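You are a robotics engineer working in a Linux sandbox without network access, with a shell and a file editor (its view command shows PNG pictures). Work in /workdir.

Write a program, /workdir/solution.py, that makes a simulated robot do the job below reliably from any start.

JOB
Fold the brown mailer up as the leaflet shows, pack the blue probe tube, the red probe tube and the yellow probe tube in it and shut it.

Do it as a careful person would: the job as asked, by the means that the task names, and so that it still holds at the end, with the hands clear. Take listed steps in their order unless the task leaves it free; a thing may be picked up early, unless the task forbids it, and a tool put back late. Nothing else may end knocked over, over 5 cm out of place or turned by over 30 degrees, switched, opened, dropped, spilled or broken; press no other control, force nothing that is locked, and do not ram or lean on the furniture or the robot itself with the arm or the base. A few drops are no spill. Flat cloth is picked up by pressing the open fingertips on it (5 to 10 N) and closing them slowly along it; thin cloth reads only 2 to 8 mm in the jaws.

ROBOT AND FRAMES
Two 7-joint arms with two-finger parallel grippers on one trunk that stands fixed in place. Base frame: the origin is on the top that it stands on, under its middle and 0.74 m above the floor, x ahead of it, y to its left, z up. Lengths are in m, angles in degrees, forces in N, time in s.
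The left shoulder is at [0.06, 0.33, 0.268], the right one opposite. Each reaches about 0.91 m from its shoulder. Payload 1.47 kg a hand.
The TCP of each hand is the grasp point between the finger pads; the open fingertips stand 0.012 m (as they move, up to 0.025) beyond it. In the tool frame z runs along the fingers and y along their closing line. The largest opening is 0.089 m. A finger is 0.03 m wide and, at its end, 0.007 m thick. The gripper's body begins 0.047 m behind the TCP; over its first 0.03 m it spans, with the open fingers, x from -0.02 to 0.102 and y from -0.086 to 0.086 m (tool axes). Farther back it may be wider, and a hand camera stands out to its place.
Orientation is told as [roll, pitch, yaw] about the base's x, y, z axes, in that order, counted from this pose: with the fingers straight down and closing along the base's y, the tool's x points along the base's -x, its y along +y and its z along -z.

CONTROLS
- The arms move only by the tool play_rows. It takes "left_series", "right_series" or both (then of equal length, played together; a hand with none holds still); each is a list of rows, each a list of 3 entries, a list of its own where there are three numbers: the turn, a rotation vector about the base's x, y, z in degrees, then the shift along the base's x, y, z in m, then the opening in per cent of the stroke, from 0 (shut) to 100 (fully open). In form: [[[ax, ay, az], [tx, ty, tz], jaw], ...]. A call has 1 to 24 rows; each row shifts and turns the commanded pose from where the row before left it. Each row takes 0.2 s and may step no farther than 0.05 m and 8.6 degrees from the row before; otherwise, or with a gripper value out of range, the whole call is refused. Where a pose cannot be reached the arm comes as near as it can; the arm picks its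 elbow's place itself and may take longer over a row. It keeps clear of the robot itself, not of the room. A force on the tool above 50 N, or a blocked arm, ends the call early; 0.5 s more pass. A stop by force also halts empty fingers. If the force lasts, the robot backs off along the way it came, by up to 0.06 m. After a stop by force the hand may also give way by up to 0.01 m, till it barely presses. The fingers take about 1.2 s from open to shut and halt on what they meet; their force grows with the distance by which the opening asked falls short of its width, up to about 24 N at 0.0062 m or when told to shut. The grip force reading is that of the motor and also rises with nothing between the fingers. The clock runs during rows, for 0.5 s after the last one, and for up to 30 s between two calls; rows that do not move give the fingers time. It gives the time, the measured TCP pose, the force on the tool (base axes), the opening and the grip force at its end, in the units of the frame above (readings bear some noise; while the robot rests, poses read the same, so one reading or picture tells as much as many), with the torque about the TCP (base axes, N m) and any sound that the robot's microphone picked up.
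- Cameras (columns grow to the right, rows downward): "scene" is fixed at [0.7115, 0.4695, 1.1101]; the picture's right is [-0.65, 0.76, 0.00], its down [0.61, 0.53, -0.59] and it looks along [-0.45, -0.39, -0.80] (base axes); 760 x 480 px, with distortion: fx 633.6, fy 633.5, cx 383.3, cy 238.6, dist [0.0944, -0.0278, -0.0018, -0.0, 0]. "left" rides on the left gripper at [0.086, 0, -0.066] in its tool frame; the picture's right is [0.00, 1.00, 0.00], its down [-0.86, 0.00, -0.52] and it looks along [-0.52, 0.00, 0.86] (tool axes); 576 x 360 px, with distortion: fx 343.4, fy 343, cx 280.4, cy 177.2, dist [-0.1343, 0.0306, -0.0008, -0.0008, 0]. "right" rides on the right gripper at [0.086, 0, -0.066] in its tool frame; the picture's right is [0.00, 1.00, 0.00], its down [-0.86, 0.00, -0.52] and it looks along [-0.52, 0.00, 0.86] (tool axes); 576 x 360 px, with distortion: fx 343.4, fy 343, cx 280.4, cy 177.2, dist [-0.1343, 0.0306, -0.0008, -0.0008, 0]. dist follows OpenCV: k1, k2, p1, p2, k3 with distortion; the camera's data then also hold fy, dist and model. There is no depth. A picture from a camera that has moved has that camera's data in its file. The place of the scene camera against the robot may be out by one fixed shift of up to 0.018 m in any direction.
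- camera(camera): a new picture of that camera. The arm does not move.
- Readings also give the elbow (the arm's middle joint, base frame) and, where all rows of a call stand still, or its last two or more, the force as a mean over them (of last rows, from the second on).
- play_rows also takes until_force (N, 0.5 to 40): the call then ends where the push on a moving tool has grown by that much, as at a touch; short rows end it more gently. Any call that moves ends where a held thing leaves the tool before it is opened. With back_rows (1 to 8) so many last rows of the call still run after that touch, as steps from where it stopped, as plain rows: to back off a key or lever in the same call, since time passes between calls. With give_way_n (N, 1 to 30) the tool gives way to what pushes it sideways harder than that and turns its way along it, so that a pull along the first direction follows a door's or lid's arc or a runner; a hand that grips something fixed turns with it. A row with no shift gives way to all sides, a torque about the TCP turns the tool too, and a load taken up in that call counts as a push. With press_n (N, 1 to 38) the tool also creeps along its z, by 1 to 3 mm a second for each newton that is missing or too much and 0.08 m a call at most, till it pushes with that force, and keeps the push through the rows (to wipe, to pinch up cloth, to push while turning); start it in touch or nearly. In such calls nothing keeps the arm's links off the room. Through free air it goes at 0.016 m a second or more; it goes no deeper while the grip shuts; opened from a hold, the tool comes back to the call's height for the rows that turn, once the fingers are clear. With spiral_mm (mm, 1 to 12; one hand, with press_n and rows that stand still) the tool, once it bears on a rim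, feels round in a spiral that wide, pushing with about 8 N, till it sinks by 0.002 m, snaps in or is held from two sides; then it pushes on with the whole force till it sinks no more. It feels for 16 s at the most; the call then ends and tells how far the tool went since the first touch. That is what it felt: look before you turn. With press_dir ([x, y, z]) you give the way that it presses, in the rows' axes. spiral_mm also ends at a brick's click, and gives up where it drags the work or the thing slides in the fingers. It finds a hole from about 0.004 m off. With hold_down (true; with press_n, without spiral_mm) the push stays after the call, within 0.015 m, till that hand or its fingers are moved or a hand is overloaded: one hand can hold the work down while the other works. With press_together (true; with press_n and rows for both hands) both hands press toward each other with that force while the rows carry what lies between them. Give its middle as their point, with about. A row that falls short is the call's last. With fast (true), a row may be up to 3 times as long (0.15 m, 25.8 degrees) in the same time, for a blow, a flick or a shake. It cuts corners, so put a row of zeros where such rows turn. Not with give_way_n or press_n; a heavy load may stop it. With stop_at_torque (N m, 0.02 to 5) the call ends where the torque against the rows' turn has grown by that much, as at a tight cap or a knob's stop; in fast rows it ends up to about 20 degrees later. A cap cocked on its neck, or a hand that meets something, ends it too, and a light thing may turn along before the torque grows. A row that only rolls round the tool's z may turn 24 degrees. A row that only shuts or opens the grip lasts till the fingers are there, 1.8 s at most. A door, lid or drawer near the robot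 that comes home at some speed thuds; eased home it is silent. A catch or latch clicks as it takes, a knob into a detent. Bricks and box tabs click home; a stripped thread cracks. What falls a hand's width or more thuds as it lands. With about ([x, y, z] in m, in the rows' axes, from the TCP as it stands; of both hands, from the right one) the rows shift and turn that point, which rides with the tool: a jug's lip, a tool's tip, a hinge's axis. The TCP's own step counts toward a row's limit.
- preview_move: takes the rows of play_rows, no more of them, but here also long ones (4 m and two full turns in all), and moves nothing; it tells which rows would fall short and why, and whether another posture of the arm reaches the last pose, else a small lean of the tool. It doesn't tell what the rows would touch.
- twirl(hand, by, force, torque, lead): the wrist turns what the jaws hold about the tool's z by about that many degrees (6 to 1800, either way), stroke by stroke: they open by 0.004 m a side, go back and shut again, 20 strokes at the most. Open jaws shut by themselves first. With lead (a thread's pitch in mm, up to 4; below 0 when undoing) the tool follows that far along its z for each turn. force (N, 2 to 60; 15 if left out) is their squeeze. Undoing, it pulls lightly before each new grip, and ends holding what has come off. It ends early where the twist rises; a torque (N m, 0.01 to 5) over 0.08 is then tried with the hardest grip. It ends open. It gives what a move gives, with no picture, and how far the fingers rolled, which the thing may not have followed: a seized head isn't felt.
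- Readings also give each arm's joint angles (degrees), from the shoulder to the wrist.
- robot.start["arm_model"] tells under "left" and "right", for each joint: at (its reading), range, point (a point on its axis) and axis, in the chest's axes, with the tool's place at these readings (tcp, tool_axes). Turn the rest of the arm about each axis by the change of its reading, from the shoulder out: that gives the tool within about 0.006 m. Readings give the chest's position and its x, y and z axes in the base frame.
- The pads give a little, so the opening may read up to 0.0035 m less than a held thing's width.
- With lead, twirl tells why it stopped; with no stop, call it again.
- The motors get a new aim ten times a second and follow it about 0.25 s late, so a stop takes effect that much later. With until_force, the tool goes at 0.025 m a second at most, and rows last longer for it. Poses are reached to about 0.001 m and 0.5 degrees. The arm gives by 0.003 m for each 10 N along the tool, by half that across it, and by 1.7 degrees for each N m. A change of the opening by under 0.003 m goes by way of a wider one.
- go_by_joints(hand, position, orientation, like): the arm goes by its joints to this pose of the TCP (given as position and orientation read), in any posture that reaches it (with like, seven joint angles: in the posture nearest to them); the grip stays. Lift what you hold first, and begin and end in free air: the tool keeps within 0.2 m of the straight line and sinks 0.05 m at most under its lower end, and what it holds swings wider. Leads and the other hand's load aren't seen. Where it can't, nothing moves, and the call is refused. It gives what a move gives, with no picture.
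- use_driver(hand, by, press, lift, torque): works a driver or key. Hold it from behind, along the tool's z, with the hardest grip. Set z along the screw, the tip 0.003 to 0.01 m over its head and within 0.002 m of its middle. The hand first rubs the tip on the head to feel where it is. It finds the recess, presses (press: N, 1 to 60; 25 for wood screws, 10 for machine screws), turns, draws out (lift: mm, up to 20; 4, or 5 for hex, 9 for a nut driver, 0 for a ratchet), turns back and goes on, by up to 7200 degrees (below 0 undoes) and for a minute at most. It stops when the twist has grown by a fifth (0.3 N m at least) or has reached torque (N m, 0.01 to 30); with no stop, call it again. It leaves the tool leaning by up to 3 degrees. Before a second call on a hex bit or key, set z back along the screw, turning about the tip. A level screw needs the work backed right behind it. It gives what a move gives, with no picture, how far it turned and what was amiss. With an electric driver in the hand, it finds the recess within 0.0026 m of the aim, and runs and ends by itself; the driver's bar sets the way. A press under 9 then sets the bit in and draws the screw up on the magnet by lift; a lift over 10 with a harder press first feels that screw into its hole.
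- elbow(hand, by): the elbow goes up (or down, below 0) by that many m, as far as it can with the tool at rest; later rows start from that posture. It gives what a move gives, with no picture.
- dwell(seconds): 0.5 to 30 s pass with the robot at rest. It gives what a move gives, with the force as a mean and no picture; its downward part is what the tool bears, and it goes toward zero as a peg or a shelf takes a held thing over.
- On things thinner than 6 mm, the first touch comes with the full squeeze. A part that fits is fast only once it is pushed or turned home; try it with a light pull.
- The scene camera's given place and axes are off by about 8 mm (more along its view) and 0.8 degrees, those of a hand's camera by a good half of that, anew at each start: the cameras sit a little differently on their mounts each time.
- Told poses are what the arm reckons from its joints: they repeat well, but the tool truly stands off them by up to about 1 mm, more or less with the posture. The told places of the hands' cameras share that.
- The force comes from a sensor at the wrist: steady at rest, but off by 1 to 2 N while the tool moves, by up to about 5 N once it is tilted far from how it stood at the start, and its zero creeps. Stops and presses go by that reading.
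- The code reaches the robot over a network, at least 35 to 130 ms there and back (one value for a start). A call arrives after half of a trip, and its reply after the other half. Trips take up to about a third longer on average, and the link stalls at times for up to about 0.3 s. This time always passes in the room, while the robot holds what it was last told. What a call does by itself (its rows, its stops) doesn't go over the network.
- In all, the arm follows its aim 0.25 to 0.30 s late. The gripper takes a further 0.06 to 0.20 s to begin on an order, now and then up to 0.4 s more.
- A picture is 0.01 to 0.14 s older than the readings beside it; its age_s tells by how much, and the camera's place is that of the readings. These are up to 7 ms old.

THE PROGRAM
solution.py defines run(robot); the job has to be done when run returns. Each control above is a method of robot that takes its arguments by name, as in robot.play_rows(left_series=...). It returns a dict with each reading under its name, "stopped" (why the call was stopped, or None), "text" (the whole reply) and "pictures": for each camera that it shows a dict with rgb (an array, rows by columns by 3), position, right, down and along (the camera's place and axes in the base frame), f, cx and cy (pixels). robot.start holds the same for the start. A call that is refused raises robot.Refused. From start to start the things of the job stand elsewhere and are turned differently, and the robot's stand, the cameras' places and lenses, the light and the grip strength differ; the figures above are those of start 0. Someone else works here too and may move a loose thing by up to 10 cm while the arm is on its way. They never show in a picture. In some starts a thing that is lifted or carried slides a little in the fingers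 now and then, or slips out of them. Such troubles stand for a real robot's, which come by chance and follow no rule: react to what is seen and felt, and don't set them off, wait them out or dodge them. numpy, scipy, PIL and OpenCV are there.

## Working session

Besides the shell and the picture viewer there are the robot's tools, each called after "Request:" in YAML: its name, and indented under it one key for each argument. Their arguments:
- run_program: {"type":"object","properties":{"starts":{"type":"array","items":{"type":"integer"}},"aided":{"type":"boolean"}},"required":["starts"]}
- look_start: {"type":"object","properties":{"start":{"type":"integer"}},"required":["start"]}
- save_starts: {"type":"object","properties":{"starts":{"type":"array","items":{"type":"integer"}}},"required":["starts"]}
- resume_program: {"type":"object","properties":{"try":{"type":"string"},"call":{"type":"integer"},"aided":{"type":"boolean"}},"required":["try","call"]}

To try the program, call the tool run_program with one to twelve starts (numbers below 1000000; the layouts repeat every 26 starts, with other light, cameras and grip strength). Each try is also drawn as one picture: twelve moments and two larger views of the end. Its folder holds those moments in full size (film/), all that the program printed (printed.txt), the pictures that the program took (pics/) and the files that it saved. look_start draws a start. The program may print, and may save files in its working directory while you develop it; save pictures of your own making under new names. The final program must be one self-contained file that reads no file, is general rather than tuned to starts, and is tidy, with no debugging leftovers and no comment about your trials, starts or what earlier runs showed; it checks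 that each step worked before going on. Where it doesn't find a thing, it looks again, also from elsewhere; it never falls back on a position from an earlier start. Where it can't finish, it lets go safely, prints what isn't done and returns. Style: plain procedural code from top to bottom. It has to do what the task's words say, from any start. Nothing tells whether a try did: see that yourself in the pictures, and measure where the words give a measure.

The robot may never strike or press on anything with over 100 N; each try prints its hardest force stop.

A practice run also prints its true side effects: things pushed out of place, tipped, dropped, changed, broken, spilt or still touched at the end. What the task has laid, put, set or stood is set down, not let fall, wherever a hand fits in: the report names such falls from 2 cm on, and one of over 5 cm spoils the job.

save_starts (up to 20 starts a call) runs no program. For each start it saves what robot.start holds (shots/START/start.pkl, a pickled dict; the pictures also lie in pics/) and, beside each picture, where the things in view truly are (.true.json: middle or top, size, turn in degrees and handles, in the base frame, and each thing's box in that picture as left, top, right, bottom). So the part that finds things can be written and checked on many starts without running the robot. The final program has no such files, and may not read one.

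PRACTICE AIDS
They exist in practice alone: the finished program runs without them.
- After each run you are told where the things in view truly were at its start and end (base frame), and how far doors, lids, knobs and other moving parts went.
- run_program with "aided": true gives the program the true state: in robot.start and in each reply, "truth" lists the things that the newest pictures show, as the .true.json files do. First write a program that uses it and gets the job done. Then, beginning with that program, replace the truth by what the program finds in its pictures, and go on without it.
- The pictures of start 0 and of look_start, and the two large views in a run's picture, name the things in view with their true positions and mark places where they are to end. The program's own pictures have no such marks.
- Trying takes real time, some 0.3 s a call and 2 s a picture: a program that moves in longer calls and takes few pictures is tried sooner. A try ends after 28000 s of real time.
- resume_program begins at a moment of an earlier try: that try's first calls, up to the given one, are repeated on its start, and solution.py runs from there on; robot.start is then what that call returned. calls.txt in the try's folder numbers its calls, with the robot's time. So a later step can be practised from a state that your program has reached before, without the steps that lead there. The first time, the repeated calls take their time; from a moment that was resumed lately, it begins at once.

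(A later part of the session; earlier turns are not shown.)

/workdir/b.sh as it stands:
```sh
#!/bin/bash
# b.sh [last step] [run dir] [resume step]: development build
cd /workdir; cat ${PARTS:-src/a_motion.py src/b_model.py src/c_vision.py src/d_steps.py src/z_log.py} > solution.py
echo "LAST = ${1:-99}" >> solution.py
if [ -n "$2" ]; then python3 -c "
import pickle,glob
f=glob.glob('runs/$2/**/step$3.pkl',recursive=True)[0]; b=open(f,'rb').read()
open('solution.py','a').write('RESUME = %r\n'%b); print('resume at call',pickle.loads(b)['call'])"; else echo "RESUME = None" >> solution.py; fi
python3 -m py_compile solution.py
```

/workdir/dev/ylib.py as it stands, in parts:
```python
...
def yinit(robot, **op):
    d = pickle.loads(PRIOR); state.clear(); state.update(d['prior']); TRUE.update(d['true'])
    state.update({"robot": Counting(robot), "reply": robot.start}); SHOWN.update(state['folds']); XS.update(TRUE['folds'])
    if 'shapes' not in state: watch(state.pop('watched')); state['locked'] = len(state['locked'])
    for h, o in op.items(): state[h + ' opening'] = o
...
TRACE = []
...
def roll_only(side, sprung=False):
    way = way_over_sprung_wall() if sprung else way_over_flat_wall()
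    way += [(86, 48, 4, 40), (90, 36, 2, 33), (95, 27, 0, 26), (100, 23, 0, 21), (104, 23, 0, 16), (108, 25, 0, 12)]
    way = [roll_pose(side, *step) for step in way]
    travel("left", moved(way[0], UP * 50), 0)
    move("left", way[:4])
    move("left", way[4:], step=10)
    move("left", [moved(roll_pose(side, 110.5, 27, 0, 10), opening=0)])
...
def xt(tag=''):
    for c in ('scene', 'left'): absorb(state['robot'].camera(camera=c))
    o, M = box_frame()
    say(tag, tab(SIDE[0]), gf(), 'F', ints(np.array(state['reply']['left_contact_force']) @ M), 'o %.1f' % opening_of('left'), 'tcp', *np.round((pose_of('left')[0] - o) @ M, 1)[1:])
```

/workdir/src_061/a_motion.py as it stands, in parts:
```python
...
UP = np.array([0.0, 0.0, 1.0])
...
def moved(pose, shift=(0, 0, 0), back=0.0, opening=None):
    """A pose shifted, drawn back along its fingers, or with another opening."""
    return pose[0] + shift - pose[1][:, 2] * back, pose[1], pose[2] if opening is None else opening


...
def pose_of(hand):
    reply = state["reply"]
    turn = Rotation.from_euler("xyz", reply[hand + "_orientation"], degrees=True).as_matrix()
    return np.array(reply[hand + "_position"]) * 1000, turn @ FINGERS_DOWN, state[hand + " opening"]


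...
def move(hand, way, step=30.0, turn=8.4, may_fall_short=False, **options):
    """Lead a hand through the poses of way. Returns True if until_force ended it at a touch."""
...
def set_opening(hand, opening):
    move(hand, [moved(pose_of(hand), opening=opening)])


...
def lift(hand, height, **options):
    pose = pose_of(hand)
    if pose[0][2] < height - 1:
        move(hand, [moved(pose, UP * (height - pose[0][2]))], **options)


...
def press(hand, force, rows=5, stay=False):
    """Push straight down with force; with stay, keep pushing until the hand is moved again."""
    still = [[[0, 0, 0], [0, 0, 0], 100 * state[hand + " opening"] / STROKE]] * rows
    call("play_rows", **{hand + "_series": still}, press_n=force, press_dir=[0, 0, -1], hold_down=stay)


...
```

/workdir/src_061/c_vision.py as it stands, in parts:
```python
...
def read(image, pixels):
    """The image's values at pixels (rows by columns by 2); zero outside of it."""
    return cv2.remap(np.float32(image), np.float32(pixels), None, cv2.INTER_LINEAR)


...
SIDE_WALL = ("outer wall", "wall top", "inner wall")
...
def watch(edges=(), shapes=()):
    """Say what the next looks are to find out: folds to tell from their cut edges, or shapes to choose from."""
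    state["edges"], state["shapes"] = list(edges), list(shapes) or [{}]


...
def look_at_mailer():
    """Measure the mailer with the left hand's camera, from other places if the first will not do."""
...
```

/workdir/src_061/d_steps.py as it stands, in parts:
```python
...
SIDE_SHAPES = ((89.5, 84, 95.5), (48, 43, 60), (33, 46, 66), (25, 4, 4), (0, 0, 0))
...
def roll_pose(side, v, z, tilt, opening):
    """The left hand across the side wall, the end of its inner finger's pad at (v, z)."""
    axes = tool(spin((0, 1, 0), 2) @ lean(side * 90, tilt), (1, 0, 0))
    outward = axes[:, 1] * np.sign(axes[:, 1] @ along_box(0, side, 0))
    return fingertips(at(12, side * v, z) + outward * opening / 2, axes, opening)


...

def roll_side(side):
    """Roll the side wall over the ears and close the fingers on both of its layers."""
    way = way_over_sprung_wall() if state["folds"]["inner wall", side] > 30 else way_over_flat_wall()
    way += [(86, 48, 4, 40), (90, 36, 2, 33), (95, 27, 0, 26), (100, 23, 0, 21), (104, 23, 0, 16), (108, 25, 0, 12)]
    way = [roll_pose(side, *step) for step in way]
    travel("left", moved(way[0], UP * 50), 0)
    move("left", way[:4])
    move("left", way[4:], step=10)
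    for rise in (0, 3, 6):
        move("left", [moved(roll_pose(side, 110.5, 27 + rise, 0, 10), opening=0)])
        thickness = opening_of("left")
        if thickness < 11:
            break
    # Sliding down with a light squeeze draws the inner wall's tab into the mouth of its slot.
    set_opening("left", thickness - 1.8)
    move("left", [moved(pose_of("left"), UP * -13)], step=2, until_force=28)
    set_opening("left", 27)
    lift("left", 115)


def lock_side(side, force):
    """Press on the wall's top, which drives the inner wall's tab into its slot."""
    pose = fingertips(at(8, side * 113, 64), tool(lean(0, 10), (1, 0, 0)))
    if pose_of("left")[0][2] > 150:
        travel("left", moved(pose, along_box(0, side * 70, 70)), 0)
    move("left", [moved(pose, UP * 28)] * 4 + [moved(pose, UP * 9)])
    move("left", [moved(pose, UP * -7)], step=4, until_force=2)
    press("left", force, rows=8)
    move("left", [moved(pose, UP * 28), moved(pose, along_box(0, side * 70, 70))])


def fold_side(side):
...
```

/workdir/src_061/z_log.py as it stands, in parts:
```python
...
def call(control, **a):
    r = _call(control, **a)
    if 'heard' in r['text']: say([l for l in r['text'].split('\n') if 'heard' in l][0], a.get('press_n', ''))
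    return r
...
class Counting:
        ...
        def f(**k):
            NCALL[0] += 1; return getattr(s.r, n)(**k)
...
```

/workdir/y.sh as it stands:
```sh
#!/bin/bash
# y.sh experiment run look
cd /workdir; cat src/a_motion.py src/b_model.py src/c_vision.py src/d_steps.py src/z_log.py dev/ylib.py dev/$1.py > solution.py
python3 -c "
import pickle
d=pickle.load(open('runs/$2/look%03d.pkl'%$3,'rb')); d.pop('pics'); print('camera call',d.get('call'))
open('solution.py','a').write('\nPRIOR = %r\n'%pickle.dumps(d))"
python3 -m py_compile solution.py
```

Request:
resume_program:
  try: "062_start119"
  call: 96
  aided: true

```text
start 119: the program ran to its end; ended at 241 s after 30 calls; force stops 0; side effects: mailer is still touched; picture: runs/069_start119/film.png
truly, at the start (base frame, m): brown mailer middle [0.219, 0.167, 0.002], turned 57.0 degrees; blue probe tube middle [0.234, -0.066, 0.009], turned -147.0 degrees; brown mailer inside top [0.216, 0.169, 0.003], turned 57.0 degrees; red probe tube middle [0.175, -0.166, 0.009], turned -179.0 degrees; yellow probe tube middle [0.206, -0.229, 0.009], turned -174.0 degrees; brown mailer right front ear middle [0.358, 0.239, 0.002], turned to -0.0 degrees (shut 90.0, open 0.0); brown mailer front wall middle [0.284, 0.124, 0.002], turned to 0.0 degrees (shut 90.0, open 0.0); brown mailer right outer wall middle [0.3, 0.291, 0.002], turned to -0.0 degrees (shut 90.0, open 0.0); brown mailer right wall top middle [0.318, 0.319, 0.002], turned to -0.0 degrees (shut 90.0, open 0.0); brown mailer right inner wall middle [0.336, 0.346, 0.002], turned to 0.0 degrees (shut 90.0, open 0.0); brown mailer right back ear middle [0.229, 0.324, 0.002], turned to 0.0 degrees (shut 90.0, open 0.0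); brown mailer back wall middle [0.153, 0.21, 0.002], turned to -0.0 degrees (shut 90.0, open 0.0); brown mailer left front ear middle [0.208, 0.01, 0.002], turned to -0.0 degrees (shut 90.0, open 0.0); brown mailer left outer wall middle [0.137, 0.042, 0.002], turned to -0.0 degrees (shut 90.0, open 0.0); brown mailer right lid wing middle [0.16, 0.36, 0.002], turned to 0.0 degrees (shut 90.0, open 0.0); brown mailer lid middle [0.089, 0.252, 0.002], turned to -0.0 degrees (shut 90.0, open 0.0)
truly, at the end (base frame, m): brown mailer middle [0.258, 0.159, 0.001], turned 1.0 degrees; blue probe tube middle [0.243, -0.074, 0.009], turned -146.0 degrees; brown mailer inside top [0.258, 0.163, 0.003], turned 1.0 degrees; red probe tube middle [0.175, -0.166, 0.009], turned -179.0 degrees; yellow probe tube middle [0.206, -0.229, 0.009], turned -174.0 degrees; brown mailer right outer wall middle [0.377, 0.162, 0.031], turned to 89.5 degrees (shut 90.0, open 0.0); brown mailer right inner wall middle [0.37, 0.162, 0.033], turned to 99.0 degrees (shut 90.0, open 0.0); brown mailer right front ear middle [0.375, 0.129, 0.032], turned to 89.4 degrees (shut 90.0, open 0.0); brown mailer right wall top middle [0.374, 0.162, 0.061], turned to 80.2 degrees (shut 90.0, open 0.0); brown mailer front wall middle [0.259, 0.105, 0.03], turned to 81.1 degrees (shut 90.0, open 0.0); brown mailer back wall middle [0.257, 0.212, 0.031], turned to 81.7 degrees (shut 90.0, open 0.0); brown mailer left front ear middle [0.122, 0.102, 0.029], turned to -0.6 degrees (shut 90.0, open 0.0); brown mailer left outer wall middle [0.109, 0.155, 0.002], turned to 0.1 degrees (shut 90.0, open 0.0); brown mailer lid middle [0.256, 0.222, 0.107], turned to 1.2 degrees (shut 90.0, open 0.0); brown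 mailer left wall top middle [0.076, 0.154, 0.002], turned to 0.0 degrees (shut 90.0, open 0.0); brown mailer left inner wall middle [0.044, 0.153, 0.002], turned to 0.0 degrees (shut 90.0, open 0.0)
truly, parts that move: brown mailer right front ear turns from 90 (shut) to 0 (open) degrees: -0 at the start, -0 to 90.8 on the way, 89.4 at the end; brown mailer front wall turns from 90 (shut) to 0 (open) degrees: 0 at the start, 0 to 81.1 on the way, 81.1 at the end; brown mailer right outer wall turns from 90 (shut) to 0 (open) degrees: -0 at the start, -0.1 to 90.4 on the way, 89.5 at the end; brown mailer right wall top turns from 90 (shut) to 0 (open) degrees: -0 at the start, -0 to 81.5 on the way, 80.2 at the end; brown mailer right inner wall turns from 90 (shut) to 0 (open) degrees: 0 at the start, 0 to 110.8 on the way, 99 at the end; brown mailer right back ear turns from 90 (shut) to 0 (open) degrees: 0 at the start, 0 to 90 on the way, 89.5 at the end; brown mailer back wall turns from 90 (shut) to 0 (open) degrees: -0 at the start, -0 to 82.5 on the way, 81.7 at the end; brown mailer left front ear turns from 90 (shut) to 0 (open) degrees: -0 at the start, -0.6 to -0 on the way, -0.6 at the end
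```

```bash
cd /workdir; d=$(ls -d runs/* | sort -V | tail -1); cat $d/log.txt | grep -v thick | cut -c1-200
```

```text
211 c2 L1 257,159,1 be+=90
229 c9 shut tab 112.56 1.99 [89.9 69.3 110.8] g20.8 F 2,-3,-0 o 9.1 tcp 115.0 50.6
230 c12 16 tab 108.75 2.19 [89.7 68.9 107.6] g1.1 F 0,-2,-1 o 16.8 tcp 116.8 51.2
233 c15 open tab 105.12 2.53 [89.4 69.6 103.5] g0.4 F 1,-1,0 o 88.3 tcp 149.7 32.7
235 c18 near tab 108.29 2.13 [89.6 69.8 106.3] g2.7 F 1,-8,4 o 88.8 tcp 152.3 30.5
236 c21 down True tab 112.42 1.89 [89.9 70.1 109.9] g1.2 F 1,-2,0 o 88.3 tcp 155.0 27.4
238 c24 press tab 112.45 0.91 [89.6 78.8 101.5] g2.2 F -3,-10,20 o 89.3 tcp 155.9 22.5
240 c25 heard: click 31
240 c27 press tab 112.49 0.59 [89.5 81.5 98.9] g2.8 F -4,-14,30 o 89.6 tcp 155.7 20.4
241 c30 off tab 111.24 0.77 [89.5 80.2 99.0] g0.1 F 0,0,-0 o 88.0 tcp 149.6 21.8
```

```bash
cd /workdir; python3 - <<'E'
p='src/d_steps.py'; s=open(p).read()
old='''    move("left", [moved(pose_of("left"), UP * -13)], step=2, until_force=28)
    set_opening("left", 27)
    lift("left", 115)


def lock_side(side, force):
    """Press on the wall's top, which drives the inner wall's tab into its slot."""
'''
new='''    move("left", [moved(pose_of("left"), UP * -13)], step=2, until_force=28)


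def seat_tab(side):
    """Open the hand wide and press on the wall's top, while the inner finger keeps the tab over its slot."""
    set_opening("left", 15)
    move("left", [roll_pose(side, 107.5, 19, 0, opening) for opening in np.linspace(19, 88, 16)])
    move("left", [roll_pose(side, 112, 19, 0, 88)], step=2)
    move("left", [roll_pose(side, 112, 7, 0, 88)], step=3, until_force=5)
    press("left", 31, rows=8)
    move("left", [roll_pose(side, 102, 24, 0, 88), roll_pose(side, 102, 100, 0, 88)])


def lock_side(side, force):
    """Press on the wall's top with the closed fingers, which drives the inner wall's tab fully home."""
'''
assert s.count(old)==1; s=s.replace(old,new)
old='''            roll_side(side)
        lock_side'''
new='''            roll_side(side)
            seat_tab(side)
        lock_side'''
assert s.count(old)==1; s=s.replace(old,new)
open(p,'w').write(s)
E
cat >> dev/ylib.py <<'E'
def trace2():
    global call
    inner = call
    def call(control, **a):
        r = inner(control, **a)
        names = [f.name for f in traceback.extract_stack()]
        if TRACE and control == 'play_rows' and any(n in TRACE for n in names): xt([n for n in names if n in TRACE][0])
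        return r
E
cat > dev/y3.py <<'E'
def run(robot):
    yinit(robot); side = 1; look_at_mailer(); trace2()
    watch(shapes=[{(part, side): fold for part, fold in zip(SIDE_WALL, shape)} for shape in SIDE_SHAPES])
    for k in range(2):
        roll_only(side, k > 0); set_opening('left', 27); lift('left', 115); lock_side(side, 31); look_at_mailer(); xt('sprung?')
    TRACE.append('seat_tab')
    roll_side(side); xt('rolled'); seat_tab(side); lock_side(side, 31); look_at_mailer(); xt('end')
E
./y.sh y3 062_start119 17
```

```text
camera call 96
```

Request:
resume_program:
  try: "062_start119"
  call: 96
  aided: true

```text
start 119: the program ran to its end; ended at 310 s after 65 calls; force stops 0; side effects: mailer is still touched; picture: runs/070_start119/film.png
truly, at the start (base frame, m): brown mailer middle [0.219, 0.167, 0.002], turned 57.0 degrees; blue probe tube middle [0.234, -0.066, 0.009], turned -147.0 degrees; brown mailer inside top [0.216, 0.169, 0.003], turned 57.0 degrees; red probe tube middle [0.175, -0.166, 0.009], turned -179.0 degrees; yellow probe tube middle [0.206, -0.229, 0.009], turned -174.0 degrees; brown mailer right front ear middle [0.358, 0.239, 0.002], turned to -0.0 degrees (shut 90.0, open 0.0); brown mailer front wall middle [0.284, 0.124, 0.002], turned to 0.0 degrees (shut 90.0, open 0.0); brown mailer right outer wall middle [0.3, 0.291, 0.002], turned to -0.0 degrees (shut 90.0, open 0.0); brown mailer right wall top middle [0.318, 0.319, 0.002], turned to -0.0 degrees (shut 90.0, open 0.0); brown mailer right inner wall middle [0.336, 0.346, 0.002], turned to 0.0 degrees (shut 90.0, open 0.0); brown mailer right back ear middle [0.229, 0.324, 0.002], turned to 0.0 degrees (shut 90.0, open 0.0);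 brown mailer back wall middle [0.153, 0.21, 0.002], turned to -0.0 degrees (shut 90.0, open 0.0); brown mailer left front ear middle [0.208, 0.01, 0.002], turned to -0.0 degrees (shut 90.0, open 0.0); brown mailer left outer wall middle [0.137, 0.042, 0.002], turned to -0.0 degrees (shut 90.0, open 0.0); brown mailer right lid wing middle [0.16, 0.36, 0.002], turned to 0.0 degrees (shut 90.0, open 0.0); brown mailer lid middle [0.089, 0.252, 0.002], turned to -0.0 degrees (shut 90.0, open 0.0)
truly, at the end (base frame, m): brown mailer middle [0.259, 0.158, 0.001], turned 1.0 degrees; blue probe tube middle [0.243, -0.074, 0.009], turned -146.0 degrees; brown mailer inside top [0.259, 0.162, 0.003], turned 1.0 degrees; red probe tube middle [0.175, -0.166, 0.009], turned -179.0 degrees; yellow probe tube middle [0.206, -0.229, 0.009], turned -174.0 degrees; brown mailer front wall middle [0.26, 0.104, 0.03], turned to 80.6 degrees (shut 90.0, open 0.0); brown mailer back wall middle [0.258, 0.212, 0.031], turned to 80.9 degrees (shut 90.0, open 0.0); brown mailer left front ear middle [0.122, 0.102, 0.029], turned to -0.5 degrees (shut 90.0, open 0.0); brown mailer left outer wall middle [0.11, 0.156, 0.002], turned to 0.1 degrees (shut 90.0, open 0.0); brown mailer left back ear middle [0.121, 0.21, 0.029], turned to -0.4 degrees (shut 90.0, open 0.0); brown mailer lid middle [0.258, 0.223, 0.107], turned to 1.1 degrees (shut 90.0, open 0.0); brown mailer left wall top middle [0.077, 0.155, 0.002], turned to 0.0 degrees (shut 90.0, open 0.0); brown mailer left lid wing middle [0.128, 0.221, 0.107], turned to 0.1 degrees (shut 90.0, open 0.0); brown mailer right lid wing middle [0.387, 0.224, 0.107], turned to 3.5 degrees (shut 90.0, open 0.0); brown mailer left inner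 wall middle [0.045, 0.155, 0.002], turned to 0.0 degrees (shut 90.0, open 0.0); brown mailer right inner wall middle [0.371, 0.16, 0.034], turned to 103.8 degrees (shut 90.0, open 0.0)
truly, parts that move: brown mailer right front ear turns from 90 (shut) to 0 (open) degrees: -0 at the start, -0 to 90.8 on the way, 89.4 at the end; brown mailer front wall turns from 90 (shut) to 0 (open) degrees: 0 at the start, 0 to 82.4 on the way, 80.6 at the end; brown mailer right outer wall turns from 90 (shut) to 0 (open) degrees: -0 at the start, -0.1 to 90.4 on the way, 89.6 at the end; brown mailer right wall top turns from 90 (shut) to 0 (open) degrees: -0 at the start, -0 to 79.2 on the way, 75.5 at the end; brown mailer right inner wall turns from 90 (shut) to 0 (open) degrees: 0 at the start, 0 to 113.2 on the way, 103.8 at the end; brown mailer right back ear turns from 90 (shut) to 0 (open) degrees: 0 at the start, 0 to 90 on the way, 89.3 at the end; brown mailer back wall turns from 90 (shut) to 0 (open) degrees: -0 at the start, -0 to 82.5 on the way, 80.9 at the end; brown mailer left front ear turns from 90 (shut) to 0 (open) degrees: -0 at the start, -0.6 to -0 on the way, -0.5 at the end
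```

```bash
cd /workdir; d=$(ls -d runs/* | sort -V | tail -1); cat $d/log.txt | grep -v thick | cut -c1-200
```

```text
211 c2 L1 257,159,1 be+=90
241 c15 L2 258,159,1 fe+=90/82 ow+=42 wt+=43 iw+=60
241 c17 sprung? tab 245.98 3.07 [-0.2 1.7 0.0] g0.1 F 0,0,-0 o 88.8 tcp 173.1 240.6
267 c29 L3 258,159,1 ow+=49
267 c31 sprung? tab 245.98 3.07 [-0.2 1.7 0.0] g0.1 F 0,0,0 o 88.8 tcp 174.7 240.1
284 c39 rolled tab 112.42 2.17 [90.0 67.6 112.3] g5.9 F 0,-5,6 o 9.6 tcp 114.9 41.3
286 c42 seat_tab tab 108.11 2.50 [89.7 66.6 109.2] g0.6 F 0,-1,0 o 15.2 tcp 114.7 41.3
290 c45 seat_tab tab 109.89 2.31 [89.8 67.1 110.4] g0.9 F 0,-1,0 o 88.8 tcp 152.6 29.4
292 c48 seat_tab tab 112.54 2.19 [90.0 67.4 112.6] g1.3 F -1,-4,-1 o 88.8 tcp 154.5 29.6
293 c51 seat_tab tab 112.45 2.22 [90.0 67.1 112.8] g1.0 F 0,-3,-0 o 88.8 tcp 154.9 28.7
295 c54 seat_tab tab 112.51 1.17 [89.6 76.6 103.7] g2.5 F -4,-15,30 o 89.6 tcp 154.8 21.4
297 c57 seat_tab tab 111.30 1.44 [89.6 74.4 104.7] g0.0 F 0,0,-0 o 88.3 tcp 147.2 102.4
307 c63 L4 260,159,1 iw+=96/104
307 c65 end tab 110.34 1.47 [89.6 74.4 103.8] g0.0 F 0,0,0 o 88.3 tcp 173.0 240.0
```

```bash
cd /workdir; python3 - <<'E'
p='src/z_log.py'; s=open(p).read()
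old="if 'heard' in l][0], a.get('press_n', ''))"
assert s.count(old)==1
s=s.replace(old,"if 'heard' in l][0], a.get('press_n', ''), traceback.extract_stack()[-3].name)")
open(p,'w').write(s)
E
./b.sh; tail -3 solution.py
```

```text
MOST_FAILS = 6
LAST = 99
RESUME = None
```

Request:
run_program:
  starts: [119,56,69,74,130,131,133,135,136,138,139,142]

```text
start 119: the program ran to its end; ended at 782 s after 402 calls; force stops 0; side effects: none; picture: runs/071_start119/film.png
truly, at the start (base frame, m): brown mailer middle [0.219, 0.167, 0.002], turned 57.0 degrees; blue probe tube middle [0.234, -0.066, 0.009], turned -147.0 degrees; brown mailer inside top [0.216, 0.169, 0.003], turned 57.0 degrees; red probe tube middle [0.175, -0.166, 0.009], turned -179.0 degrees; yellow probe tube middle [0.206, -0.229, 0.009], turned -174.0 degrees; brown mailer right front ear middle [0.358, 0.239, 0.002], turned to -0.0 degrees (shut 90.0, open 0.0); brown mailer front wall middle [0.284, 0.124, 0.002], turned to 0.0 degrees (shut 90.0, open 0.0); brown mailer right outer wall middle [0.3, 0.291, 0.002], turned to -0.0 degrees (shut 90.0, open 0.0); brown mailer right wall top middle [0.318, 0.319, 0.002], turned to -0.0 degrees (shut 90.0, open 0.0); brown mailer right inner wall middle [0.336, 0.346, 0.002], turned to 0.0 degrees (shut 90.0, open 0.0); brown mailer right back ear middle [0.229, 0.324, 0.002], turned to 0.0 degrees (shut 90.0, open 0.0); brown mailer back wall middle [0.153, 0.21, 0.002], turned to -0.0 degrees (shut 90.0, open 0.0); brown mailer left front ear middle [0.208, 0.01, 0.002], turned to -0.0 degrees (shut 90.0, open 0.0); brown mailer left outer wall middle [0.137, 0.042, 0.002], turned to -0.0 degrees (shut 90.0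, open 0.0); brown mailer right lid wing middle [0.16, 0.36, 0.002], turned to 0.0 degrees (shut 90.0, open 0.0); brown mailer lid middle [0.089, 0.252, 0.002], turned to -0.0 degrees (shut 90.0, open 0.0)
truly, at the end (base frame, m): brown mailer left wall top middle [0.288, -0.067, 0.061], turned to 87.7 degrees (shut 90.0, open 0.0); brown mailer left front ear middle [0.316, -0.067, 0.03], turned to 89.4 degrees (shut 90.0, open 0.0); brown mailer left outer wall middle [0.288, -0.071, 0.031], turned to 89.5 degrees (shut 90.0, open 0.0); brown mailer left lid wing middle [0.286, -0.059, 0.037], turned to 91.1 degrees (shut 90.0, open 0.0); brown mailer left inner wall middle [0.288, -0.063, 0.032], turned to 91.6 degrees (shut 90.0, open 0.0); brown mailer right wall top middle [0.287, 0.165, 0.06], turned to 93.2 degrees (shut 90.0, open 0.0); brown mailer lid middle [0.287, 0.049, 0.058], turned to 91.2 degrees (shut 90.0, open 0.0); brown mailer front wall middle [0.337, 0.049, 0.031], turned to 89.0 degrees (shut 90.0, open 0.0); brown mailer tuck flap middle [0.334, 0.049, 0.03], turned to 88.4 degrees (shut 90.0, open 0.0); brown mailer right outer wall middle [0.287, 0.169, 0.031], turned to 89.5 degrees (shut 90.0, open 0.0); brown mailer right inner wall middle [0.287, 0.161, 0.031], turned to 86.1 degrees (shut 90.0, open 0.0); brown mailer back wall middle [0.239, 0.049, 0.031], turned to 91.3 degrees (shut 90.0, open 0.0)
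truly, parts that move: brown mailer right front ear turns from 90 (shut) to 0 (open) degrees: -0 at the start, -8.4 to 156.1 on the way, 89.4 at the end; brown mailer front wall turns from 90 (shut) to 0 (open) degrees: 0 at the start, 0 to 138.9 on the way, 89 at the end; brown mailer right outer wall turns from 90 (shut) to 0 (open) degrees: -0 at the start, -0.2 to 90.4 on the way, 89.5 at the end; brown mailer right wall top turns from 90 (shut) to 0 (open) degrees: -0 at the start, -0 to 94.5 on the way, 93.2 at the end; brown mailer right inner wall turns from 90 (shut) to 0 (open) degrees: 0 at the start, 0 to 112.5 on the way, 86.1 at the end; brown mailer right back ear turns from 90 (shut) to 0 (open) degrees: 0 at the start, -12.2 to 152 on the way, 89.4 at the end; brown mailer back wall turns from 90 (shut) to 0 (open) degrees: -0 at the start, -0.7 to 141.8 on the way, 91.3 at the end; brown mailer left front ear turns from 90 (shut) to 0 (open) degrees: -0 at the start, -8.4 to 142.9 on the way, 89.4 at the end
While packing the tubes: no tube is between the right fingers.
While packing the tubes: the tube slipped out of the right hand.
While packing the tubes: the tube slipped out of the right hand.
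done

start 56: the program ran to its end; ended at 738 s after 371 calls; force stops 0; side effects: none; picture: runs/071_start56/film.png
truly, at the start (base frame, m): brown mailer middle [0.184, 0.163, 0.002], turned 89.0 degrees; blue probe tube middle [0.136, -0.116, 0.009], turned 162.0 degrees; brown mailer inside top [0.18, 0.163, 0.003], turned 89.0 degrees; red probe tube middle [0.109, -0.197, 0.009], turned 180.0 degrees; yellow probe tube middle [0.152, -0.24, 0.009], turned -177.0 degrees; brown mailer front wall middle [0.263, 0.161, 0.002], turned to 0.0 degrees (shut 90.0, open 0.0); brown mailer left front ear middle [0.258, 0.024, 0.002], turned to -0.0 degrees (shut 90.0, open 0.0); brown mailer right front ear middle [0.265, 0.298, 0.002], turned to -0.0 degrees (shut 90.0, open 0.0); brown mailer left outer wall middle [0.181, 0.014, 0.002], turned to -0.0 degrees (shut 90.0, open 0.0); brown mailer right outer wall middle [0.188, 0.312, 0.002], turned to -0.0 degrees (shut 90.0, open 0.0); brown mailer left wall top middle [0.18, -0.019, 0.002], turned to -0.0 degrees (shut 90.0, open 0.0); brown mailer right wall top middle [0.189, 0.345, 0.002], turned to -0.0 degrees (shut 90.0, open 0.0); brown mailer left inner wall middle [0.179, -0.051, 0.002], turned to 0.0 degrees (shut 90.0, open 0.0); brown mailer back wall middle [0.106, 0.165, 0.002], turned to -0.0 degrees (shut 90.0, open 0.0); brown mailer right inner wall middle [0.19, 0.377, 0.002], turned to 0.0 degrees (shut 90.0, open 0.0); brown mailer left back ear middle [0.104, 0.028, 0.002], turned to 0.0 degrees (shut 90.0, open 0.0)
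truly, at the end (base frame, m): brown mailer left wall top middle [0.287, -0.068, 0.061], turned to 87.7 degrees (shut 90.0, open 0.0); brown mailer left front ear middle [0.315, -0.067, 0.03], turned to 89.4 degrees (shut 90.0, open 0.0); brown mailer left outer wall middle [0.287, -0.071, 0.031], turned to 89.5 degrees (shut 90.0, open 0.0); brown mailer left lid wing middle [0.286, -0.059, 0.037], turned to 92.4 degrees (shut 90.0, open 0.0); brown mailer left inner wall middle [0.287, -0.064, 0.032], turned to 91.6 degrees (shut 90.0, open 0.0); brown mailer right wall top middle [0.287, 0.165, 0.06], turned to 93.2 degrees (shut 90.0, open 0.0); brown mailer lid middle [0.287, 0.049, 0.058], turned to 91.2 degrees (shut 90.0, open 0.0); brown mailer front wall middle [0.336, 0.049, 0.031], turned to 89.0 degrees (shut 90.0, open 0.0); brown mailer tuck flap middle [0.333, 0.049, 0.03], turned to 88.3 degrees (shut 90.0, open 0.0); brown mailer right outer wall middle [0.287, 0.168, 0.031], turned to 89.5 degrees (shut 90.0, open 0.0); brown mailer right inner wall middle [0.287, 0.161, 0.031], turned to 86.1 degrees (shut 90.0, open 0.0); brown mailer back wall middle [0.239, 0.048, 0.031], turned to 91.3 degrees (shut 90.0, open 0.0)
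truly, parts that move: brown mailer front wall turns from 90 (shut) to 0 (open) degrees: 0 at the start, 0 to 139.7 on the way, 89 at the end; brown mailer left front ear turns from 90 (shut) to 0 (open) degrees: -0 at the start, -10.2 to 138.7 on the way, 89.4 at the end; brown mailer right front ear turns from 90 (shut) to 0 (open) degrees: -0 at the start, -10.2 to 159.3 on the way, 89.4 at the end; brown mailer left outer wall turns from 90 (shut) to 0 (open) degrees: -0 at the start, -0 to 90.5 on the way, 89.5 at the end; brown mailer right outer wall turns from 90 (shut) to 0 (open) degrees: -0 at the start, -0.2 to 90.4 on the way, 89.5 at the end; brown mailer left wall top turns from 90 (shut) to 0 (open) degrees: -0 at the start, -0 to 89.1 on the way, 87.7 at the end; brown mailer right wall top turns from 90 (shut) to 0 (open) degrees: -0 at the start, -0 to 94.4 on the way, 93.2 at the end; brown mailer left inner wall turns from 90 (shut) to 0 (open) degrees: 0 at the start, 0 to 110.9 on the way, 91.6 at the end
While packing the tubes: no tube is between the right fingers.
done

start 69: the program ran to its end; ended at 726 s after 355 calls; force stops 0; side effects: none; picture: runs/071_start69/film.png
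truly, at the start (base frame, m): brown mailer middle [0.192, 0.214, 0.002], turned 78.0 degrees; blue probe tube middle [0.037, -0.095, 0.009], turned 177.0 degrees; brown mailer inside top [0.188, 0.215, 0.003], turned 78.0 degrees; red probe tube middle [0.095, -0.153, 0.009], turned 177.0 degrees; yellow probe tube middle [0.133, -0.226, 0.009], turned 171.0 degrees; brown mailer right front ear middle [0.296, 0.331, 0.002], turned to -0.0 degrees (shut 90.0, open 0.0); brown mailer front wall middle [0.268, 0.197, 0.002], turned to 0.0 degrees (shut 90.0, open 0.0); brown mailer left front ear middle [0.238, 0.063, 0.002], turned to -0.0 degrees (shut 90.0, open 0.0); brown mailer right inner wall middle [0.238, 0.423, 0.002], turned to 0.0 degrees (shut 90.0, open 0.0); brown mailer left wall top middle [0.153, 0.036, 0.002], turned to -0.0 degrees (shut 90.0, open 0.0); brown mailer left inner wall middle [0.146, 0.005, 0.002], turned to 0.0 degrees (shut 90.0, open 0.0); brown mailer left outer wall middle [0.16, 0.068, 0.002], turned to -0.0 degrees (shut 90.0, open 0.0); brown mailer back wall middle [0.115, 0.231, 0.002], turned to -0.0 degrees (shut 90.0, open 0.0)
truly, at the end (base frame, m): brown mailer middle [0.238, 0.048, 0.002], turned 90.0 degrees; brown mailer left wall top middle [0.239, -0.068, 0.061], turned to 88.1 degrees (shut 90.0, open 0.0); brown mailer left front ear middle [0.267, -0.068, 0.03], turned to 89.4 degrees (shut 90.0, open 0.0); brown mailer left outer wall middle [0.239, -0.071, 0.031], turned to 89.5 degrees (shut 90.0, open 0.0); brown mailer left lid wing middle [0.237, -0.059, 0.037], turned to 92.4 degrees (shut 90.0, open 0.0); brown mailer left inner wall middle [0.238, -0.064, 0.032], turned to 91.2 degrees (shut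 90.0, open 0.0); brown mailer front wall middle [0.288, 0.048, 0.031], turned to 89.0 degrees (shut 90.0, open 0.0); brown mailer tuck flap middle [0.285, 0.048, 0.03], turned to 88.4 degrees (shut 90.0, open 0.0); brown mailer lid middle [0.238, 0.048, 0.058], turned to 91.2 degrees (shut 90.0, open 0.0); brown mailer right wall top middle [0.238, 0.164, 0.06], turned to 93.2 degrees (shut 90.0, open 0.0); brown mailer right outer wall middle [0.238, 0.168, 0.031], turned to 89.5 degrees (shut 90.0, open 0.0); brown mailer right inner wall middle [0.238, 0.16, 0.031], turned to 86.1 degrees (shut 90.0, open 0.0); brown mailer back wall middle [0.19, 0.048, 0.031], turned to 91.3 degrees (shut 90.0, open 0.0)
truly, parts that move: brown mailer right front ear turns from 90 (shut) to 0 (open) degrees: -0 at the start, -10.4 to 158.4 on the way, 89.4 at the end; brown mailer front wall turns from 90 (shut) to 0 (open) degrees: 0 at the start, 0 to 139.8 on the way, 89 at the end; brown mailer left front ear turns from 90 (shut) to 0 (open) degrees: -0 at the start, -10.4 to 141.3 on the way, 89.4 at the end; brown mailer right inner wall turns from 90 (shut) to 0 (open) degrees: 0 at the start, 0 to 111.1 on the way, 86.1 at the end; brown mailer left wall top turns from 90 (shut) to 0 (open) degrees: -0 at the start, -0 to 89.1 on the way, 88.1 at the end; brown mailer left inner wall turns from 90 (shut) to 0 (open) degrees: 0 at the start, 0 to 109.7 on the way, 91.2 at the end; brown mailer left outer wall turns from 90 (shut) to 0 (open) degrees: -0 at the start, -0 to 90.5 on the way, 89.5 at the end; brown mailer back wall turns from 90 (shut) to 0 (open) degrees: -0 at the start, -0.1 to 141.9 on the way, 91.3 at the end
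While packing the tubes: the right hand came down on something beside the tube.
done

start 74: the program ran to its end; ended at 706 s after 346 calls; force stops 0; side effects: none; picture: runs/071_start74/film.png
truly, at the start (base frame, m): brown mailer middle [0.162, 0.161, 0.002], turned 91.0 degrees; blue probe tube middle [0.216, -0.107, 0.009], turned -172.0 degrees; brown mailer inside top [0.158, 0.161, 0.003], turned 91.0 degrees; red probe tube middle [0.19, -0.158, 0.009], turned 178.0 degrees; yellow probe tube middle [0.161, -0.257, 0.009], turned 180.0 degrees; brown mailer front wall middle [0.241, 0.162, 0.002], turned to 0.0 degrees (shut 90.0, open 0.0); brown mailer left front ear middle [0.241, 0.025, 0.002], turned to -0.0 degrees (shut 90.0, open 0.0); brown mailer right front ear middle [0.238, 0.299, 0.002], turned to -0.0 degrees (shut 90.0, open 0.0); brown mailer left outer wall middle [0.164, 0.012, 0.002], turned to -0.0 degrees (shut 90.0, open 0.0); brown mailer left wall top middle [0.164, -0.021, 0.002], turned to -0.0 degrees (shut 90.0, open 0.0); brown mailer right outer wall middle [0.161, 0.31, 0.002], turned to -0.0 degrees (shut 90.0, open 0.0); brown mailer left inner wall middle [0.165, -0.053, 0.002], turned to 0.0 degrees (shut 90.0, open 0.0); brown mailer back wall middle [0.084, 0.16, 0.002], turned to -0.0 degrees (shut 90.0, open 0.0); brown mailer right wall top middle [0.16, 0.343, 0.002], turned to -0.0 degrees (shut 90.0, open 0.0); brown mailer left back ear middle [0.087, 0.023, 0.002], turned to 0.0 degrees (shut 90.0, open 0.0); brown mailer right inner wall middle [0.16, 0.375, 0.002], turned to 0.0 degrees (shut 90.0, open 0.0)
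truly, at the end (base frame, m): brown mailer middle [0.286, 0.048, 0.002], turned 90.0 degrees; brown mailer left wall top middle [0.286, -0.068, 0.061], turned to 87.8 degrees (shut 90.0, open 0.0); brown mailer left front ear middle [0.314, -0.068, 0.03], turned to 89.4 degrees (shut 90.0, open 0.0); brown mailer left outer wall middle [0.286, -0.072, 0.031], turned to 89.5 degrees (shut 90.0, open 0.0); brown mailer left lid wing middle [0.284, -0.06, 0.037], turned to 91.1 degrees (shut 90.0, open 0.0); brown mailer left inner wall middle [0.286, -0.065, 0.032], turned to 91.5 degrees (shut 90.0, open 0.0); brown mailer right wall top middle [0.286, 0.164, 0.06], turned to 93.2 degrees (shut 90.0, open 0.0); brown mailer lid middle [0.285, 0.048, 0.058], turned to 91.3 degrees (shut 90.0, open 0.0); brown mailer front wall middle [0.335, 0.048, 0.031], turned to 89.0 degrees (shut 90.0, open 0.0); brown mailer tuck flap middle [0.332, 0.048, 0.03], turned to 88.2 degrees (shut 90.0, open 0.0); brown mailer right outer wall middle [0.286, 0.167, 0.031], turned to 89.5 degrees (shut 90.0, open 0.0); brown mailer right inner wall middle [0.286, 0.16, 0.031], turned to 86.1 degrees (shut 90.0, open 0.0); brown mailer back wall middle [0.237, 0.048, 0.031], turned to 91.3 degrees (shut 90.0, open 0.0)
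truly, parts that move: brown mailer front wall turns from 90 (shut) to 0 (open) degrees: 0 at the start, 0 to 139.6 on the way, 89 at the end; brown mailer left front ear turns from 90 (shut) to 0 (open) degrees: -0 at the start, -10 to 139.5 on the way, 89.4 at the end; brown mailer right front ear turns from 90 (shut) to 0 (open) degrees: -0 at the start, -10 to 156.7 on the way, 89.4 at the end; brown mailer left outer wall turns from 90 (shut) to 0 (open) degrees: -0 at the start, -0 to 90.4 on the way, 89.5 at the end; brown mailer left wall top turns from 90 (shut) to 0 (open) degrees: -0 at the start, -0 to 89.2 on the way, 87.8 at the end; brown mailer right outer wall turns from 90 (shut) to 0 (open) degrees: -0 at the start, -0.2 to 90.4 on the way, 89.5 at the end; brown mailer left inner wall turns from 90 (shut) to 0 (open) degrees: 0 at the start, 0 to 109.6 on the way, 91.5 at the end; brown mailer back wall turns from 90 (shut) to 0 (open) degrees: -0 at the start, -0.1 to 142.1 on the way, 91.3 at the end
While folding the second side: the right hand did not touch down at the expected height.
done

start 130: the program ran to its end; ended at 775 s after 378 calls; force stops 1, the hardest at 50 N; side effects: none; picture: runs/071_start130/film.png
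truly, at the start (base frame, m): brown mailer middle [0.207, 0.118, 0.002], turned 102.0 degrees; blue probe tube middle [0.084, -0.105, 0.009], turned 178.0 degrees; brown mailer inside top [0.203, 0.117, 0.003], turned 102.0 degrees; red probe tube middle [0.188, -0.213, 0.009], turned 176.0 degrees; yellow probe tube middle [0.219, -0.29, 0.009], turned -180.0 degrees; brown mailer front wall middle [0.284, 0.134, 0.002], turned to 0.0 degrees (shut 90.0, open 0.0); brown mailer left front ear middle [0.311, -0.001, 0.002], turned to -0.0 degrees (shut 90.0, open 0.0); brown mailer left outer wall middle [0.238, -0.028, 0.002], turned to -0.0 degrees (shut 90.0, open 0.0); brown mailer left wall top middle [0.245, -0.06, 0.002], turned to -0.0 degrees (shut 90.0, open 0.0); brown mailer left inner wall middle [0.251, -0.091, 0.002], turned to 0.0 degrees (shut 90.0, open 0.0); brown mailer right front ear middle [0.255, 0.268, 0.002], turned to -0.0 degrees (shut 90.0, open 0.0); brown mailer left back ear middle [0.16, -0.032, 0.002], turned to 0.0 degrees (shut 90.0, open 0.0); brown mailer back wall middle [0.13, 0.102, 0.002], turned to -0.0 degrees (shut 90.0, open 0.0); brown mailer right outer wall middle [0.177, 0.264, 0.002], turned to -0.0 degrees (shut 90.0, open 0.0); brown mailer right wall top middle [0.17, 0.296, 0.002], turned to -0.0 degrees (shut 90.0, open 0.0); brown mailer right back ear middle [0.104, 0.237, 0.002], turned to 0.0 degrees (shut 90.0, open 0.0)
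truly, at the end (base frame, m): brown mailer middle [0.287, 0.05, 0.002], turned 90.0 degrees; brown mailer left wall top middle [0.286, -0.066, 0.061], turned to 88.5 degrees (shut 90.0, open 0.0); brown mailer left front ear middle [0.315, -0.066, 0.03], turned to 89.4 degrees (shut 90.0, open 0.0); brown mailer left outer wall middle [0.286, -0.07, 0.031], turned to 89.5 degrees (shut 90.0, open 0.0); brown mailer left lid wing middle [0.285, -0.058, 0.037], turned to 91.1 degrees (shut 90.0, open 0.0); brown mailer left inner wall middle [0.286, -0.063, 0.032], turned to 90.8 degrees (shut 90.0, open 0.0); brown mailer right wall top middle [0.288, 0.166, 0.06], turned to 93.2 degrees (shut 90.0, open 0.0); brown mailer lid middle [0.287, 0.05, 0.058], turned to 91.3 degrees (shut 90.0, open 0.0); brown mailer front wall middle [0.337, 0.05, 0.031], turned to 89.0 degrees (shut 90.0, open 0.0); brown mailer tuck flap middle [0.334, 0.05, 0.03], turned to 88.3 degrees (shut 90.0, open 0.0); brown mailer right front ear middle [0.316, 0.166, 0.03], turned to 89.4 degrees (shut 90.0, open 0.0); brown mailer right lid wing middle [0.286, 0.158, 0.037], turned to 88.9 degrees (shut 90.0, open 0.0); brown mailer right outer wall middle [0.288, 0.169, 0.031], turned to 89.5 degrees (shut 90.0, open 0.0); brown mailer right inner wall middle [0.288, 0.162, 0.031], turned to 86.1 degrees (shut 90.0, open 0.0); brown mailer back wall middle [0.239, 0.05, 0.031], turned to 91.3 degrees (shut 90.0, open 0.0)
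truly, parts that move: brown mailer front wall turns from 90 (shut) to 0 (open) degrees: 0 at the start, 0 to 139.8 on the way, 89 at the end; brown mailer left front ear turns from 90 (shut) to 0 (open) degrees: -0 at the start, -10.2 to 139.2 on the way, 89.4 at the end; brown mailer left outer wall turns from 90 (shut) to 0 (open) degrees: -0 at the start, -0 to 90.4 on the way, 89.5 at the end; brown mailer left wall top turns from 90 (shut) to 0 (open) degrees: -0 at the start, -0.1 to 89.8 on the way, 88.5 at the end; brown mailer left inner wall turns from 90 (shut) to 0 (open) degrees: 0 at the start, 0 to 109.4 on the way, 90.8 at the end; brown mailer right front ear turns from 90 (shut) to 0 (open) degrees: -0 at the start, -10.2 to 156.5 on the way, 89.4 at the end; brown mailer left back ear turns from 90 (shut) to 0 (open) degrees: 0 at the start, -13.3 to 151 on the way, 89.4 at the end; brown mailer back wall turns from 90 (shut) to 0 (open) degrees: -0 at the start, -0.1 to 142.3 on the way, 91.3 at the end
While folding the front wall: the right hand stopped in row 5 (right hand): the force on the tool passed its limit at 50 N (the readings are from after the stop); the commanded pose is now the measured one.
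While packing the tubes: the right hand came down on something beside the tube.
done

start 131: the program ran to its end; ended at 670 s after 313 calls; force stops 0; side effects: none; picture: runs/071_start131/film.png
truly, at the start (base frame, m): brown mailer middle [0.317, 0.208, 0.002], turned 91.0 degrees; blue probe tube middle [0.21, -0.09, 0.009], turned 161.0 degrees; brown mailer inside top [0.313, 0.208, 0.003], turned 91.0 degrees; red probe tube middle [0.244, -0.163, 0.009], turned -177.0 degrees; yellow probe tube middle [0.109, -0.205, 0.009], turned 178.0 degrees; brown mailer front wall middle [0.396, 0.21, 0.002], turned to -0.0 degrees (shut 90.0, open 0.0); brown mailer right front ear middle [0.391, 0.347, 0.002], turned to -0.0 degrees (shut 90.0, open 0.0); brown mailer left inner wall middle [0.322, -0.006, 0.002], turned to 0.0 degrees (shut 90.0, open 0.0); brown mailer left wall top middle [0.321, 0.026, 0.002], turned to 0.0 degrees (shut 90.0, open 0.0); brown mailer right outer wall middle [0.314, 0.357, 0.002], turned to -0.0 degrees (shut 90.0, open 0.0); brown mailer back wall middle [0.239, 0.206, 0.002], turned to -0.0 degrees (shut 90.0, open 0.0); brown mailer left front ear middle [0.397, 0.073, 0.002], turned to -0.0 degrees (shut 90.0, open 0.0); brown mailer left outer wall middle [0.321, 0.059, 0.002], turned to -0.0 degrees (shut 90.0, open 0.0); brown mailer right wall top middle [0.313, 0.39, 0.002], turned to 0.0 degrees (shut 90.0, open 0.0); brown mailer right back ear middle [0.237, 0.344, 0.002], turned to 0.0 degrees (shut 90.0, open 0.0); brown mailer right inner wall middle [0.312, 0.422, 0.002], turned to 0.0 degrees (shut 90.0, open 0.0)
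truly, at the end (base frame, m): brown mailer middle [0.288, 0.049, 0.002], turned 90.0 degrees; brown mailer left wall top middle [0.289, -0.067, 0.061], turned to 89.2 degrees (shut 90.0, open 0.0); brown mailer left front ear middle [0.317, -0.067, 0.03], turned to 89.4 degrees (shut 90.0, open 0.0); brown mailer left outer wall middle [0.289, -0.07, 0.031], turned to 89.5 degrees (shut 90.0, open 0.0); brown mailer left lid wing middle [0.287, -0.058, 0.037], turned to 91.4 degrees (shut 90.0, open 0.0); brown mailer left inner wall middle [0.289, -0.063, 0.032], turned to 90.1 degrees (shut 90.0, open 0.0); brown mailer right wall top middle [0.288, 0.165, 0.06], turned to 93.2 degrees (shut 90.0, open 0.0); brown mailer lid middle [0.288, 0.049, 0.059], turned to 90.9 degrees (shut 90.0, open 0.0); brown mailer front wall middle [0.338, 0.049, 0.031], turned to 88.4 degrees (shut 90.0, open 0.0); brown mailer tuck flap middle [0.335, 0.049, 0.031], turned to 88.7 degrees (shut 90.0, open 0.0); brown mailer right outer wall middle [0.288, 0.169, 0.031], turned to 89.5 degrees (shut 90.0, open 0.0); brown mailer right inner wall middle [0.288, 0.162, 0.031], turned to 86.1 degrees (shut 90.0, open 0.0); brown mailer back wall middle [0.24, 0.049, 0.031], turned to 91.3 degrees (shut 90.0, open 0.0)
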